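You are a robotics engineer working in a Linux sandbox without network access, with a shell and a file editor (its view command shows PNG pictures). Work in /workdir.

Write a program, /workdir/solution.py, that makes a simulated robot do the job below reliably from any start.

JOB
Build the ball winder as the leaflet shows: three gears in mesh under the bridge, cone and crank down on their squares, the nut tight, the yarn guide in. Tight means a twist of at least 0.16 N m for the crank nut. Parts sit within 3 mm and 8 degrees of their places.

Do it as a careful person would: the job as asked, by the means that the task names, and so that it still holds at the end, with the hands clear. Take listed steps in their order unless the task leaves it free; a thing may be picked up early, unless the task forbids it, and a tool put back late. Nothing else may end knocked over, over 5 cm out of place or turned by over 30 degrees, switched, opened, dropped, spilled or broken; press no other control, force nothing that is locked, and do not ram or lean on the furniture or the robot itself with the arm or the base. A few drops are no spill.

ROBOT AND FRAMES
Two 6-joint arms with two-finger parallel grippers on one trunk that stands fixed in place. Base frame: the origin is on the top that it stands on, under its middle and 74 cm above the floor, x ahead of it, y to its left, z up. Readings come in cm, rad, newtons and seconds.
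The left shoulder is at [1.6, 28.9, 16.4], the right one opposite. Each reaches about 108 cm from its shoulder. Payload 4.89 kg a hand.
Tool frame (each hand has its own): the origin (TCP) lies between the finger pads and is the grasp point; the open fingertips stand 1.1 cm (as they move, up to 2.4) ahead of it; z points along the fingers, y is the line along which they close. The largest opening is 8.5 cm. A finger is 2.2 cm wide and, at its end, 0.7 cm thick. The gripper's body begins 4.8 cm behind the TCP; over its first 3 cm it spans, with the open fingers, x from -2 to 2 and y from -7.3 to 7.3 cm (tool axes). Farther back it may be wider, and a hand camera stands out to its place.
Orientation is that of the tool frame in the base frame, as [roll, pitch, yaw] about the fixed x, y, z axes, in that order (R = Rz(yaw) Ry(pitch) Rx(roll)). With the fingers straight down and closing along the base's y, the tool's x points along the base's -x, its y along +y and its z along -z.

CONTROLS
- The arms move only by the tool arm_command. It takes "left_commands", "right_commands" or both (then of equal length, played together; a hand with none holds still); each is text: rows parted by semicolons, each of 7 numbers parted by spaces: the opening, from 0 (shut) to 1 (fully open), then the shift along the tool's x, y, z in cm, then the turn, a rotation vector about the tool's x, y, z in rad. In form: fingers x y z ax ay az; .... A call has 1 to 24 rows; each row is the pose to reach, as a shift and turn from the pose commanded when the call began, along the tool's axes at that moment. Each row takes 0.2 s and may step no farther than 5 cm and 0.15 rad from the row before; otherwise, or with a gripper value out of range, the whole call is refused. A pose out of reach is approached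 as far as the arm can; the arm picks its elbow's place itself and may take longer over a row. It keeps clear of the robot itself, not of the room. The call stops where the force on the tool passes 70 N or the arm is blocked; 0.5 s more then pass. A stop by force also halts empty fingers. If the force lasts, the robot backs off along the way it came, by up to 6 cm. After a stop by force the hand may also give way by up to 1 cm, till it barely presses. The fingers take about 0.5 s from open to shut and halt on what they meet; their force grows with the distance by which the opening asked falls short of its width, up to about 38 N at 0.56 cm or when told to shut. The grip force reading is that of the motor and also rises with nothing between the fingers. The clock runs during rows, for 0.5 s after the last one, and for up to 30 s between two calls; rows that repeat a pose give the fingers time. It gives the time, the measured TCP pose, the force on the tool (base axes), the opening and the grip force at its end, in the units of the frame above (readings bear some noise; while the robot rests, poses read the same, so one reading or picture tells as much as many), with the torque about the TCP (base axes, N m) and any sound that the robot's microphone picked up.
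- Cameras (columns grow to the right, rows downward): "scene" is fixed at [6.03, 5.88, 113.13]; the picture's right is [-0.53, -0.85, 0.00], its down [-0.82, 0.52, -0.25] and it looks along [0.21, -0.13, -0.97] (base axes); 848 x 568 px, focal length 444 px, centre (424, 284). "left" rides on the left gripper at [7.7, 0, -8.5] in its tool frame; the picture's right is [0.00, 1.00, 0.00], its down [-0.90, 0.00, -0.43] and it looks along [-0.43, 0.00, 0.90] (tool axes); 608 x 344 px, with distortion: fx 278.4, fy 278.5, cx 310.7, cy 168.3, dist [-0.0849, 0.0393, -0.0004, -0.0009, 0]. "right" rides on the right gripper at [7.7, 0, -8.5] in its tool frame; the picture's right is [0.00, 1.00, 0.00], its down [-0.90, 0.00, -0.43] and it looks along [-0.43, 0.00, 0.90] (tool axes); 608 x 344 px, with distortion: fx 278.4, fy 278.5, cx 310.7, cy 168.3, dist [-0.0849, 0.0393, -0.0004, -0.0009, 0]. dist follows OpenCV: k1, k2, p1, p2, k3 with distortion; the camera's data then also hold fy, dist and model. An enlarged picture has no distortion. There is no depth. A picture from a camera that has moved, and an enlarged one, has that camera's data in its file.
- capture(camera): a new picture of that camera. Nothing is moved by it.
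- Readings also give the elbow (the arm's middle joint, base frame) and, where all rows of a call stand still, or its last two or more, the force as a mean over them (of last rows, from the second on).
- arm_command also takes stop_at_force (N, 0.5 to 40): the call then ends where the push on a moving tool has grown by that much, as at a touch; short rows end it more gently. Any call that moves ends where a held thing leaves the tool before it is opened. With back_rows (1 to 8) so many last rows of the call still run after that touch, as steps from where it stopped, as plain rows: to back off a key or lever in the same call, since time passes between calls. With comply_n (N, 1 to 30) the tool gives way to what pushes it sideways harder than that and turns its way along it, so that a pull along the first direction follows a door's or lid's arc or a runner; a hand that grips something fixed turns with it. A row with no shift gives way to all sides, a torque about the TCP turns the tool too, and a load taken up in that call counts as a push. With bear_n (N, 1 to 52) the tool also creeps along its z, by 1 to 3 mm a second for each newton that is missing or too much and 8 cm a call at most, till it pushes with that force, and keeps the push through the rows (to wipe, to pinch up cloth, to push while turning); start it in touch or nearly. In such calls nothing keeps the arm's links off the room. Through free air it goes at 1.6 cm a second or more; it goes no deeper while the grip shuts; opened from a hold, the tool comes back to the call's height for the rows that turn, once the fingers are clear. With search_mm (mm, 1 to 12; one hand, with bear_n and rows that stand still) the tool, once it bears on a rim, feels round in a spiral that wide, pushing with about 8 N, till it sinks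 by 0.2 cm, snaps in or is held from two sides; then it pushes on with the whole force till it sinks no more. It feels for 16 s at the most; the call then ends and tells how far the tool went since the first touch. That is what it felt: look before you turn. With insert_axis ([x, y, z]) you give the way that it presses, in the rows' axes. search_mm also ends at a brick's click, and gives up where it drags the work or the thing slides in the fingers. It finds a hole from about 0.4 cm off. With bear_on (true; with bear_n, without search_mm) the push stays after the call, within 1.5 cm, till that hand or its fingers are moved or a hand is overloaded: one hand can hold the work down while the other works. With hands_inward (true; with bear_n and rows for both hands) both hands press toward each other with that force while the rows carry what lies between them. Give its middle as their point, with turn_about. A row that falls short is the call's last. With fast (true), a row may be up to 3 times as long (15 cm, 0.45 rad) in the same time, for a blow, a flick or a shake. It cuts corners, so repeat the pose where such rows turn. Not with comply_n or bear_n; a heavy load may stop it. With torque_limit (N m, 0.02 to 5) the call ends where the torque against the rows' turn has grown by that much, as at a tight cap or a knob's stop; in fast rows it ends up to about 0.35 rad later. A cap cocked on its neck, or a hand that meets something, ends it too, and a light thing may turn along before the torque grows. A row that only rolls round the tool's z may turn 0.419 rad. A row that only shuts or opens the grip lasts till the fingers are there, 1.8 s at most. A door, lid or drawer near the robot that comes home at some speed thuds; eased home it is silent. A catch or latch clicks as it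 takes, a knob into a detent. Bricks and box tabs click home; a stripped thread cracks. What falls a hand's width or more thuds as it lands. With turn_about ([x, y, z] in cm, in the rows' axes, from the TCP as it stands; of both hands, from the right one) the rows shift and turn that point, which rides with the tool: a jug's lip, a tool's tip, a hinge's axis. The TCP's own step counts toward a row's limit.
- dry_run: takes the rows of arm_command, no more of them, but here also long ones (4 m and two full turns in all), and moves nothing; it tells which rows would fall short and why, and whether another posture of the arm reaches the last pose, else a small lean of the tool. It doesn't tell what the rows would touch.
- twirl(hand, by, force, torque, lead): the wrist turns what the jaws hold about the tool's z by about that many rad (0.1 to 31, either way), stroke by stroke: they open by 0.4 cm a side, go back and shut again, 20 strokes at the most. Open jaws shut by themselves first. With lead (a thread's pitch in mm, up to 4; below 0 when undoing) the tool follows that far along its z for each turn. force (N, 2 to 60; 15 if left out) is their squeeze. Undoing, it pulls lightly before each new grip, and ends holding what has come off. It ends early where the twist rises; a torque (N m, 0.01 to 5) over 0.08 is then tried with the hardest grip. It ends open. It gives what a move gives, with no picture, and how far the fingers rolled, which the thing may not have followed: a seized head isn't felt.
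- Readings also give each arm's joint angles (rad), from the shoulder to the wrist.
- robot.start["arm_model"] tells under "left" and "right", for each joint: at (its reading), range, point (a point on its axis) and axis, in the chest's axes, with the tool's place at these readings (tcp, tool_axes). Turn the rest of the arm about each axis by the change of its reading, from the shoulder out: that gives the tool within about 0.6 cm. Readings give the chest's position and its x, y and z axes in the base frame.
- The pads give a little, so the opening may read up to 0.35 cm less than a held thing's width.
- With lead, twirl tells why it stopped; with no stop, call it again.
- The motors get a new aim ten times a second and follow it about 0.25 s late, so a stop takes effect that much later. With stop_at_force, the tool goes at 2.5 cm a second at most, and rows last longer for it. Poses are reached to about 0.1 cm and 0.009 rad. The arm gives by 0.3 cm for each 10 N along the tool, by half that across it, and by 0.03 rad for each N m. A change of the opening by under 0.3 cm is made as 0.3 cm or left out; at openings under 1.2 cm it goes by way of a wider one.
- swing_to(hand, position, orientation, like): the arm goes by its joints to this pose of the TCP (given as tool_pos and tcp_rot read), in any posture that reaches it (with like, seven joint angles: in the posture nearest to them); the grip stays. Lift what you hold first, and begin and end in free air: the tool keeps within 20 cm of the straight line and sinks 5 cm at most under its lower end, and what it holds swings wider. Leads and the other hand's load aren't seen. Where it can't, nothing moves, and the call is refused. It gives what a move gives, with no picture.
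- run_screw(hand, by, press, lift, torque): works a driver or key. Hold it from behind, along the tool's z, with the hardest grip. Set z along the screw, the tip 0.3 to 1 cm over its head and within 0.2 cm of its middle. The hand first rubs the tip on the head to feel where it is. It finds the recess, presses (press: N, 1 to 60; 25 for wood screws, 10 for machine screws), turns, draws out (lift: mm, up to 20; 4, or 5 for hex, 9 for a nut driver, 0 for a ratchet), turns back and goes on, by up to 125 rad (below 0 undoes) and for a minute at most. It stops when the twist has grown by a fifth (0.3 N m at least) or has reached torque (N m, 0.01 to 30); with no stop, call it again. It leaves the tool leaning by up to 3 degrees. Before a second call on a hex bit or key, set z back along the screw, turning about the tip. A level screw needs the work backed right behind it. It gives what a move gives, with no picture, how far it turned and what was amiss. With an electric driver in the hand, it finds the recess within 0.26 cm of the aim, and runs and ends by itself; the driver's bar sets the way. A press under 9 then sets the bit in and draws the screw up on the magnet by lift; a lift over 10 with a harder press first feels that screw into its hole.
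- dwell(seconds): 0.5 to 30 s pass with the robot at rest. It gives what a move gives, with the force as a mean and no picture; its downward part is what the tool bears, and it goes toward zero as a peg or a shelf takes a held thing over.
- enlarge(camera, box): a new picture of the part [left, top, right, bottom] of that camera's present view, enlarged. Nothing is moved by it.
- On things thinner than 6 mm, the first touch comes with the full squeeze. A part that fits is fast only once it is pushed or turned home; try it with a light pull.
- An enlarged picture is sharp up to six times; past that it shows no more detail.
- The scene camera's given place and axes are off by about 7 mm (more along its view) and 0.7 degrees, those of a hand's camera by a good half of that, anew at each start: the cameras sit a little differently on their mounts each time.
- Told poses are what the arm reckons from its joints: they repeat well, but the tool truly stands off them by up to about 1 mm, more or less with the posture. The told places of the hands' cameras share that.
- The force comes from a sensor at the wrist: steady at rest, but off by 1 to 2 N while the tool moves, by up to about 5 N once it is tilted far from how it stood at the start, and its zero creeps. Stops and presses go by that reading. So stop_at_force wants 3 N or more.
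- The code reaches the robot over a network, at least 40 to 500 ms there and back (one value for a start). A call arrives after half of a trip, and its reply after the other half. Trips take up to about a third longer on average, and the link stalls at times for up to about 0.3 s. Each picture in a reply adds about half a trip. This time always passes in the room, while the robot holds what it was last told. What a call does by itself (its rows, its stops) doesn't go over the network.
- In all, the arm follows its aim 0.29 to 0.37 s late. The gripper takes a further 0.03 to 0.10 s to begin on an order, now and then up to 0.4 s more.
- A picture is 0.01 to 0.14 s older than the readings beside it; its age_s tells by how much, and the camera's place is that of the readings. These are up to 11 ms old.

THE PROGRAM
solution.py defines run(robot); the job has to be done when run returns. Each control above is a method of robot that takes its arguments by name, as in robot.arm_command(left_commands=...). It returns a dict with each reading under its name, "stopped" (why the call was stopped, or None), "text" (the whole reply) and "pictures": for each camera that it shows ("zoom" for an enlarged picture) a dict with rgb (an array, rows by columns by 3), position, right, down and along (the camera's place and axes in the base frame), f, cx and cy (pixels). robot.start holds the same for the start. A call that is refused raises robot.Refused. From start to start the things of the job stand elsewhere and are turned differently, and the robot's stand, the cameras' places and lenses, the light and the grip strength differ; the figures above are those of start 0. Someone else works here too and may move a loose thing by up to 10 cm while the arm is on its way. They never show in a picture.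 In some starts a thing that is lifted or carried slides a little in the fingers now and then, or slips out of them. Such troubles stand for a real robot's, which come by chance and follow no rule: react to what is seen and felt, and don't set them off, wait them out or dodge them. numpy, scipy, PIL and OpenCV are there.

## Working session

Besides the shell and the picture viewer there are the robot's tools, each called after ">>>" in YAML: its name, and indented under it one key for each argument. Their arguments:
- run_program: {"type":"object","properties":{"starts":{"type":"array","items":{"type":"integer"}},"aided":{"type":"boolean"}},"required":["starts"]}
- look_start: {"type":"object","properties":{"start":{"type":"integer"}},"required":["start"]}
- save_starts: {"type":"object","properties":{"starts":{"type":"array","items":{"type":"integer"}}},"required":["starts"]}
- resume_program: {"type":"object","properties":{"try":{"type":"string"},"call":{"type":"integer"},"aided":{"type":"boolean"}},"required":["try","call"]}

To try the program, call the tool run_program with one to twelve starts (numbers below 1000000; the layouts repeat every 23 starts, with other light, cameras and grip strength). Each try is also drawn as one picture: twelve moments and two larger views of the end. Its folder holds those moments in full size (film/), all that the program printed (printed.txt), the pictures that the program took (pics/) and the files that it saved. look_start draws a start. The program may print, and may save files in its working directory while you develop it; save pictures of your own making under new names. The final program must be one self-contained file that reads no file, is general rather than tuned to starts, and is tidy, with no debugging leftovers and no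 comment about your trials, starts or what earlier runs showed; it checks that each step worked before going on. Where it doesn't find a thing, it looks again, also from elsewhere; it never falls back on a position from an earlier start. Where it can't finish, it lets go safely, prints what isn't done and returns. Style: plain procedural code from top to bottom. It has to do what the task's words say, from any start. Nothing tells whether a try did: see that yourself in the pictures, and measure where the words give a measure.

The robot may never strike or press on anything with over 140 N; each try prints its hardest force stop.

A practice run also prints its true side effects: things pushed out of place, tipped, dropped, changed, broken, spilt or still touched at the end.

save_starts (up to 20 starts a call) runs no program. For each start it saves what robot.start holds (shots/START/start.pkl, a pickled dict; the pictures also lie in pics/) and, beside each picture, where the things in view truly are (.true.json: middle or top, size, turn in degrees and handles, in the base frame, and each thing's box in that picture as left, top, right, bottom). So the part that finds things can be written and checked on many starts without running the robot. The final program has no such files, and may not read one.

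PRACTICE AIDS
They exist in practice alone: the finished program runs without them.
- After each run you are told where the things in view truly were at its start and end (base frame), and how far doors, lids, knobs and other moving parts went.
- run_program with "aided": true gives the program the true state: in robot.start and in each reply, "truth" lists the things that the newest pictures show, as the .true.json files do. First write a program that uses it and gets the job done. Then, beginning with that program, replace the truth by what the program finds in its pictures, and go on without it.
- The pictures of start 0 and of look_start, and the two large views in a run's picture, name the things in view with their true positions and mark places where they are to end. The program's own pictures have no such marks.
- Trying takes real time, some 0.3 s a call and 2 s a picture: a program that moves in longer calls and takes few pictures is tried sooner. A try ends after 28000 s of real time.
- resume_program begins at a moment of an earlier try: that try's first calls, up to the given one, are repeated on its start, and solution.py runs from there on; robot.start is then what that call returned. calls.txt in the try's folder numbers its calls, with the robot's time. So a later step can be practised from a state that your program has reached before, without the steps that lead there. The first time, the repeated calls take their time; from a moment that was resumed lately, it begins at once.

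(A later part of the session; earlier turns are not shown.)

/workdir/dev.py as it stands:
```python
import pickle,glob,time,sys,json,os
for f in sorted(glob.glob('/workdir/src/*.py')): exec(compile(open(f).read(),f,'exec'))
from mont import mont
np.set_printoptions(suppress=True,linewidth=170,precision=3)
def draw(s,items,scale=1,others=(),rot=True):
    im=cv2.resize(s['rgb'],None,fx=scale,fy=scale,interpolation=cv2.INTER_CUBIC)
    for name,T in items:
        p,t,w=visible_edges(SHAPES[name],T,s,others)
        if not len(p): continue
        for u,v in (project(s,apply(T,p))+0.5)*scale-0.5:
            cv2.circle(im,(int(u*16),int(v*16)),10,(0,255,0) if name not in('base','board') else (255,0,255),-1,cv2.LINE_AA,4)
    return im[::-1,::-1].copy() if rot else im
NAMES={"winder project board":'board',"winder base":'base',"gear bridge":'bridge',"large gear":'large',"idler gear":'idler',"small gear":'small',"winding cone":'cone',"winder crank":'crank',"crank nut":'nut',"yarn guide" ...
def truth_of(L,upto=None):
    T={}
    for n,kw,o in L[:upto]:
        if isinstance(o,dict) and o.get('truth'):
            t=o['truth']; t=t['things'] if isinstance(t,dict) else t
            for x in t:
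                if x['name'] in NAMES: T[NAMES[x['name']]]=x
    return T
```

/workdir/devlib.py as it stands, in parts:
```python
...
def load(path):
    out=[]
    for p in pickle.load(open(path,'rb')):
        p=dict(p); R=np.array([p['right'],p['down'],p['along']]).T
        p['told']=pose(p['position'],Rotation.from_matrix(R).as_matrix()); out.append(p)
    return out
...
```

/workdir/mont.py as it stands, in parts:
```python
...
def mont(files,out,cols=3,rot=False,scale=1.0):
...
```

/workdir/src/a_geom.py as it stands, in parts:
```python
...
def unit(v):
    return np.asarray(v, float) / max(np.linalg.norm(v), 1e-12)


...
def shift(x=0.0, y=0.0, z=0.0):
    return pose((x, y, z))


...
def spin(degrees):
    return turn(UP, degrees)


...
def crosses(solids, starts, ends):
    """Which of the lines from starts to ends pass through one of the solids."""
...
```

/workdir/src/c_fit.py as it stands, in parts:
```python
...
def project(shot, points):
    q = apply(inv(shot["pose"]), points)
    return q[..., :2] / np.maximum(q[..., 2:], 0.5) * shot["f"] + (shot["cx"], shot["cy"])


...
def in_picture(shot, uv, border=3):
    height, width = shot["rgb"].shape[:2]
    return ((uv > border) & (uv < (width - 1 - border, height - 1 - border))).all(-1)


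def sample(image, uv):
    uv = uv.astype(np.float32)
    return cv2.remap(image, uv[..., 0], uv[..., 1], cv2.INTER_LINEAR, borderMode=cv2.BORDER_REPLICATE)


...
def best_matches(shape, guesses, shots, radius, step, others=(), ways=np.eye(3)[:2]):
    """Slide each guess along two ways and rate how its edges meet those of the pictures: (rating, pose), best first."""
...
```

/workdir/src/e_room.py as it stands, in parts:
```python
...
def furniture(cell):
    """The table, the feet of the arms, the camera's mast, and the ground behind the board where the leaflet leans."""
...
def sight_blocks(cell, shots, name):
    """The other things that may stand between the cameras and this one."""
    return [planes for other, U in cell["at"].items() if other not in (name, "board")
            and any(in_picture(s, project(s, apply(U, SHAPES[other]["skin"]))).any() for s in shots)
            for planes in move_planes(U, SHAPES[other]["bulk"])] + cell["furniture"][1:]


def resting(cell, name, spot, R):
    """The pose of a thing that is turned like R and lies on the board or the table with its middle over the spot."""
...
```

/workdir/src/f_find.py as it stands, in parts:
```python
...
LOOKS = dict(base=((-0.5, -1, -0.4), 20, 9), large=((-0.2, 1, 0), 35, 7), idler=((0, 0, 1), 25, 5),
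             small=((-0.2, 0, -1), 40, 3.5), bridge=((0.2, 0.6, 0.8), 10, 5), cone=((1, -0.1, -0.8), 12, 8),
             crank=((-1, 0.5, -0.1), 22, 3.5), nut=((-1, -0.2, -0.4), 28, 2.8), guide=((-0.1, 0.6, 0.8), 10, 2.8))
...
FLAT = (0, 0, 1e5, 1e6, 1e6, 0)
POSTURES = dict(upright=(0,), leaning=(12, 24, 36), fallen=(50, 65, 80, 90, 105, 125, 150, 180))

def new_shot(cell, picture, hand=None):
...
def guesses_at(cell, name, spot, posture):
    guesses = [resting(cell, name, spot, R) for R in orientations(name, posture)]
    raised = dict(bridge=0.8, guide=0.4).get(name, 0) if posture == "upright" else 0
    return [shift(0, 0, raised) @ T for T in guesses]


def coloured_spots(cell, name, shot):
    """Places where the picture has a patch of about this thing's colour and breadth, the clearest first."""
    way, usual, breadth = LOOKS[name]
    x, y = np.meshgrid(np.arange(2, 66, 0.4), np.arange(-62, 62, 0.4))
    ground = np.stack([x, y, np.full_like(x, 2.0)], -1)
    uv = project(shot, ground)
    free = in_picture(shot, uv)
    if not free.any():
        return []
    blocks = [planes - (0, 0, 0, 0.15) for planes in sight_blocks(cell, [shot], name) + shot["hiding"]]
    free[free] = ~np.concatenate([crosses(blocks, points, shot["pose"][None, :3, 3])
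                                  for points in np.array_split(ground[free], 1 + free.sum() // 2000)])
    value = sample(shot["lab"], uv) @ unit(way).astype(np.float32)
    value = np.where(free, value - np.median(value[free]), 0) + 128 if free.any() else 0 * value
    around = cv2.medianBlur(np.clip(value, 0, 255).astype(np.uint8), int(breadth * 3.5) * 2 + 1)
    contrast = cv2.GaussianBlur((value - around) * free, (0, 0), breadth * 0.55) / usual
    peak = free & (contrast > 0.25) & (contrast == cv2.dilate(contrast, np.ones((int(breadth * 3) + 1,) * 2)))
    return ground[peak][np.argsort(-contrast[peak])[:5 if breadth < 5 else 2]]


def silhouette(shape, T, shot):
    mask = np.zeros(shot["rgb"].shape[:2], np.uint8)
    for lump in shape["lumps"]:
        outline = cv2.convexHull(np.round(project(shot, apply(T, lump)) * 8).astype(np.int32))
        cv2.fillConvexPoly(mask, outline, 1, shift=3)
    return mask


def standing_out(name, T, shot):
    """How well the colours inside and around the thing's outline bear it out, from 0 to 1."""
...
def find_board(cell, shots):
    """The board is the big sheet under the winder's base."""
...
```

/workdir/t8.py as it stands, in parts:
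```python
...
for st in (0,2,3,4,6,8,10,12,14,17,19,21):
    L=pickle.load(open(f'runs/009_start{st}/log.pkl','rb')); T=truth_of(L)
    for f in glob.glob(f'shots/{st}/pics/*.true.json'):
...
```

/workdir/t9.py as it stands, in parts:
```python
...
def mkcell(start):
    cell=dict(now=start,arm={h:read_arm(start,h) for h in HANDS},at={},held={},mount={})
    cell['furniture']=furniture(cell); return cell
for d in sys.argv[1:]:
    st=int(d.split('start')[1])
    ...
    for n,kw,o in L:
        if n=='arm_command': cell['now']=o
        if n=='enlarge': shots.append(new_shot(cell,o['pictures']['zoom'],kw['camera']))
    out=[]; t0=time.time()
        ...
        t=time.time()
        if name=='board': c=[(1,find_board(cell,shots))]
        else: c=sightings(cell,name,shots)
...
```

View /workdir/v/a.png

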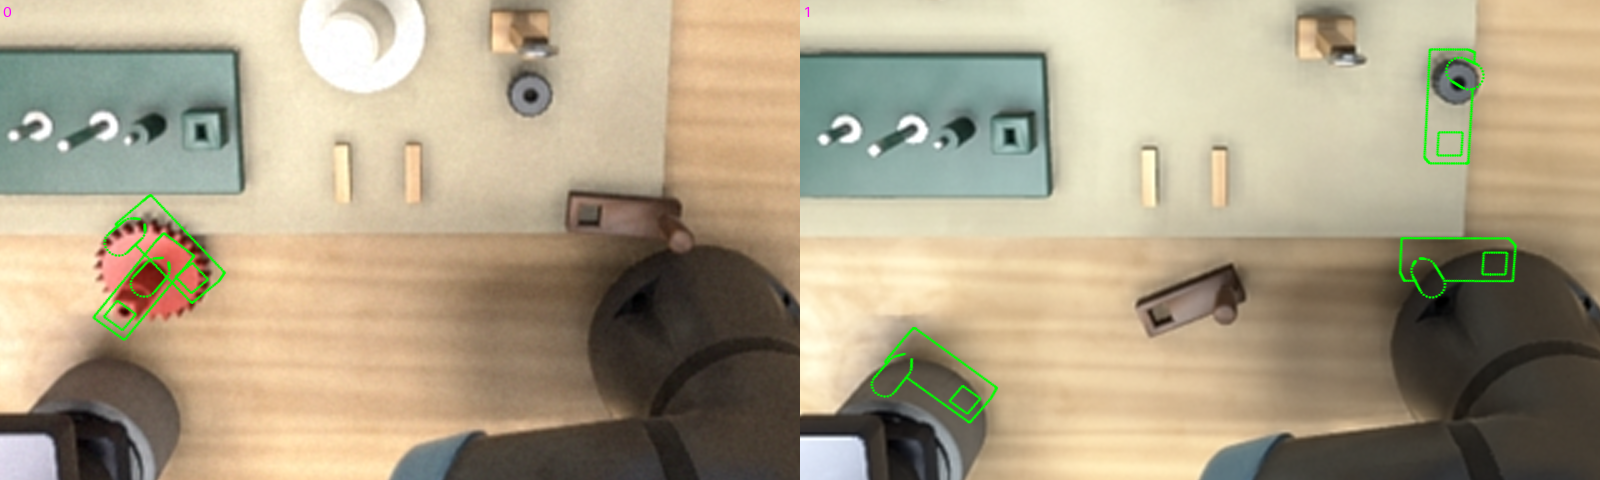

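```bash
cd /workdir && python3 - <<'E'
s=open('src/f_find.py').read()
old=s[s.index("def coloured_spots"):s.index("def silhouette")]
new='''def in_shadow(solids, shot):
    """Which places of the search grid the picture shows with one of the solids before them or just behind."""
    eye, hidden = shot["pose"][:3, 3], np.zeros(GRID.shape[:2], bool)
    floor = eye + (GRID - eye) * eye[2] / (eye[2] - GRID[0, 0, 2])
    for row in range(0, len(GRID), 10):
        ends = floor[row:row + 10].reshape(-1, 3)
        hidden[row:row + 10] = crosses([p - (0, 0, 0, 0.3) for p in solids], ends, eye[None]).reshape(-1, GRID.shape[1])
    return hidden


def coloured_spots(cell, name, shot):
    """Places where the picture has a patch of about this thing's colour and breadth, the clearest first."""
    way, usual, breadth = LOOKS[name]
    uv = project(shot, GRID)
    if "free" not in shot:
        shot["free"] = in_picture(shot, uv) & ~in_shadow(shot["hiding"] + cell["furniture"][1:], shot)
    known = sum(silhouette(SHAPES[other], T, shot) for other, T in cell["at"].items() if other not in (name, "board"))
    free = shot["free"] & (sample(cv2.dilate(np.uint8(known + 0 * shot["rgb"][..., 0]), np.ones((5, 5))), uv) == 0)
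    if not free.any():
        return []
    value = sample(shot["lab"], uv) @ unit(way).astype(np.float32)
    value = np.where(free, value - np.median(value[free]), 0) + 128
    around = cv2.medianBlur(np.clip(value, 0, 255).astype(np.uint8), int(breadth * 4) * 2 + 1)
    contrast = cv2.GaussianBlur((value - around) * free, (0, 0), breadth * 0.55) / usual
    peak = free & (contrast > 0.25) & (contrast == cv2.dilate(contrast, np.ones((int(breadth * 4) + 1,) * 2)))
    return GRID[peak][np.argsort(-contrast[peak])[:7 if breadth < 5 else 2]]


'''
s=s.replace(old,new).replace('POSTURES = dict(','GRID = np.stack(np.broadcast_arrays(*np.meshgrid(np.arange(2, 66, 0.4), np.arange(-62, 62, 0.4)), 2.0), -1)\nPOSTURES = dict(')
open('src/f_find.py','w').write(s)
s=open('t9.py').read().replace("        if name=='board': c=[(1,find_board(cell,shots))]","        if name=='board': c=[(1,find_board(cell,shots))]; cell['at']['guide']=c[0][1]@shift(*STAND,1.3)@spin(90)")
open('t9.py','w').write(s)
E
python3 t9.py runs/009_start{0,2,3,4,6,8} > /tmp/o1 & python3 t9.py runs/009_start{10,12,14,17,19,21} > /tmp/o2; wait; cat /tmp/o1 /tmp/o2
```

```text
0 bas 0.5 0.53/0.00 y0 (8.3s) | boa 0.1 1.00/0.00 (1.6s) | lar 1.2 0.19/0.02 (0.7s) | idl 0.2 0.26/0.05 (1.6s) | sma 1.0 0.33/0.01 (2.2s) | bri 0.6 0.61/0.15 y0 (3.0s) | con 0.3 0.36/0.00 (0.5s) | nut 0.7 0.71/0.25 (2.4s) | cra 0.6 0.24/0.07 (4.1s) 24s
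2 bas 0.4 0.44/0.02 y0 | boa 0.4 1.00/0.00 | lar 0.3 0.09/0.00 | idl 0.5 0.24/0.05 | sma 0.4 0.27/0.02 | bri 0.4 0.77/0.00 y0 | con 0.4 0.40/0.00 | nut 1.0 0.74/0.29 | cra 0.8 0.54/0.13 21s
3 bas 0.5 0.38/0.00 y0 | boa 0.1 1.00/0.00 | lar 0.3 0.21/0.00 | idl 0.1 0.27/0.04 | sma 1.1 0.24/0.01 | bri 0.3 0.69/0.15 y0 | con 0.2 0.37/0.00 | nut 0.1 0.54/0.28 | cra 0.8 0.50/0.08 22s
4 bas 0.7 0.32/0.01 y0 | boa 0.3 1.00/0.00 | lar 0.6 0.18/0.01 | idl 0.9 0.27/0.04 | sma 0.7 0.23/0.01 | bri 1.1 0.71/0.00 y0 | con 0.2 0.29/0.00 | nut 0.3 0.68/0.30 | cra 0.3 0.31/0.12 22s
6 bas 0.8 0.34/0.01 y0 | boa 0.5 1.00/0.00 | lar 0.6 0.24/0.01 | idl 0.7 0.28/0.05 | sma 0.3 0.32/0.01 | bri 0.6 0.74/0.01 y0 | con 0.3 0.41/0.00 | nut 1.0 0.40/0.22 | cra 1.0 0.51/0.12 21s
8 bas 0.6 0.54/0.03 y0 | boa 0.7 1.00/0.00 | lar 0.9 0.24/0.02 | idl 0.8 0.25/0.03 | sma 0.4 0.23/0.01 | bri 0.5 0.44/0.01 y0 | con 0.3 0.46/0.00 | nut 0.1 0.81/0.17 | cra 0.5 0.36/0.13 23s
10 bas 0.9 0.58/0.00 y0 | boa 0.7 1.00/0.00 | lar 0.9 0.19/0.01 | idl 0.8 0.25/0.02 | sma 1.1 0.25/0.02 | bri 1.1 0.36/0.26 y0 | con 0.9 0.37/0.01 | nut 1.2 0.41/0.12 | cra 1.0 0.41/0.08 23s
12 bas 1.1 0.35/0.01 y0 | boa 0.9 1.00/0.00 | lar 1.0 0.17/0.00 | idl 0.7 0.24/0.05 | sma 0.7 0.19/0.02 | bri 0.6 0.71/0.02 y0 | con 0.4 0.39/0.03 | nut 0.6 0.64/0.33 | cra 1.2 0.30/0.07 21s
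14 bas 0.2 0.36/0.01 y0 | boa 0.3 1.00/0.00 | lar 0.1 0.17/0.00 | idl 0.3 0.26/0.06 | sma 0.8 0.23/0.01 | bri 0.9 0.71/0.00 y0 | con 0.4 0.45/0.01 | nut 1.0 0.50/0.22 | cra 0.5 0.37/0.08 22s
17 bas 0.7 0.44/0.01 y0 | boa 0.4 1.00/0.00 | lar 0.6 0.21/0.00 | idl 0.6 0.25/0.04 | sma 0.1 0.23/0.01 | bri 0.2 0.87/0.00 y0 | con 0.3 0.43/0.00 | nut 0.2 0.74/0.25 | cra 0.2 0.27/0.09 22s
19 bas 0.8 0.46/0.01 y0 | boa 0.3 1.00/0.00 | lar 0.5 0.20/0.00 | idl 0.3 0.28/0.05 | sma 0.4 0.35/0.02 | bri 0.3 0.62/0.00 y0 | con 0.2 0.44/0.00 | nut 0.3 0.57/0.18 | cra 1.0 0.43/0.08 21s
21 bas 0.7 0.50/0.02 y0 | boa 0.4 1.00/0.00 | lar 0.6 0.21/0.01 | idl 0.4 0.25/0.05 | sma 0.2 0.21/0.01 | bri 0.6 0.53/0.02 y0 | con 0.5 0.48/0.02 | nut 0.6 0.44/0.06 | cra 51.7!!! 0.10/0.10 22s
```

```bash
cd /workdir && cat > t10.py <<'E'
exec(open('/workdir/t9.py').read().split('for d in sys')[0])
ims=[]
for st in (21,0):
    L=pickle.load(open(f'runs/009_start{st}/log.pkl','rb')); TR=truth_of(L)
    cell=mkcell(L[0][2]); shots=[]
    for n,kw,o in L:
        if n=='arm_command': cell['now']=o
        if n=='enlarge': shots.append(new_shot(cell,o['pictures']['zoom'],kw['camera']))
    for k in ('board','base'): cell['at'][k]=shift(*TR[k]['centre'][:2],0)
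    cell['furniture']=furniture(cell)
    for k in ('large','small','nut','guide'): cell['at'][k]=resting(cell,k,np.array(TR[k]['centre']),np.eye(4))
    s=shots[-1]; name='crank'; items=[]
    for spot in coloured_spots(cell,name,s):
        r,T=best_matches(SHAPES[name],guesses_at(cell,name,spot,'upright'),[s],2.0,0.25,sight_blocks(cell,[s],name))[0]
        print(spot,round(r,2),round(standing_out(name,T,s),2),T[:3,3]); items.append((name,T))
    uv=project(s,GRID); o=sample(s['rgb'],uv); v=sample(s['lab'],uv)@unit(LOOKS[name][0]); v=np.uint8(np.clip((v-np.median(v))*3+100,0,255))
    o[~s['free']]//=2
    ims+=[cv2.resize(np.ascontiguousarray(x.swapaxes(0,1)[::-1,::-1]),None,fx=2.5,fy=2.5) for x in (o,np.dstack([v]*3))]
mont(ims,'v/a.png',2)
E
python3 t10.py
```

```text
[ 10. -54.   2.] 0.31 0.31 [  7.575 -57.535   0.   ]
[ 16.4 -38.4   2. ] 0.35 0.13 [ 17.058 -34.086   0.9  ]
[34.4  7.6  2. ] 0.39 0.0 [34.9   7.95  0.9 ]
[ 21.6 -61.2   2. ] 0.3 0.07 [ 21.025 -64.235   0.   ]
[10.4 25.2  2. ] 0.11 0.07 [12.964 25.858  0.   ]
[ 30.4 -28.4   2. ] 0.32 0.18 [ 26.086 -28.808   0.9  ]
[ 7.6 -1.2  2. ] 0.28 0.02 [ 7.65  -1.711  0.   ]
[ 14.8 -59.6   2. ] 0.3 0.25 [ 12.125 -63.135   0.   ]
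[ 20.  -34.4   2. ] 0.38 0.63 [ 19.675 -34.935   0.9  ]
[10.  24.8  2. ] 0.22 0.0 [11.342 22.736  0.   ]
[ 11.6 -34.    2. ] 0.2 0.11 [ 11.654 -37.958   0.   ]
[ 35.6 -33.6   2. ] 0.26 0.05 [ 36.525 -37.385   0.9  ]
[38.8  2.8  2. ] 0.35 0.2 [38.     1.039  0.9  ]
[ 7.2 -3.6  2. ] 0.2 0.01 [ 4.689 -4.15   0.   ]
```

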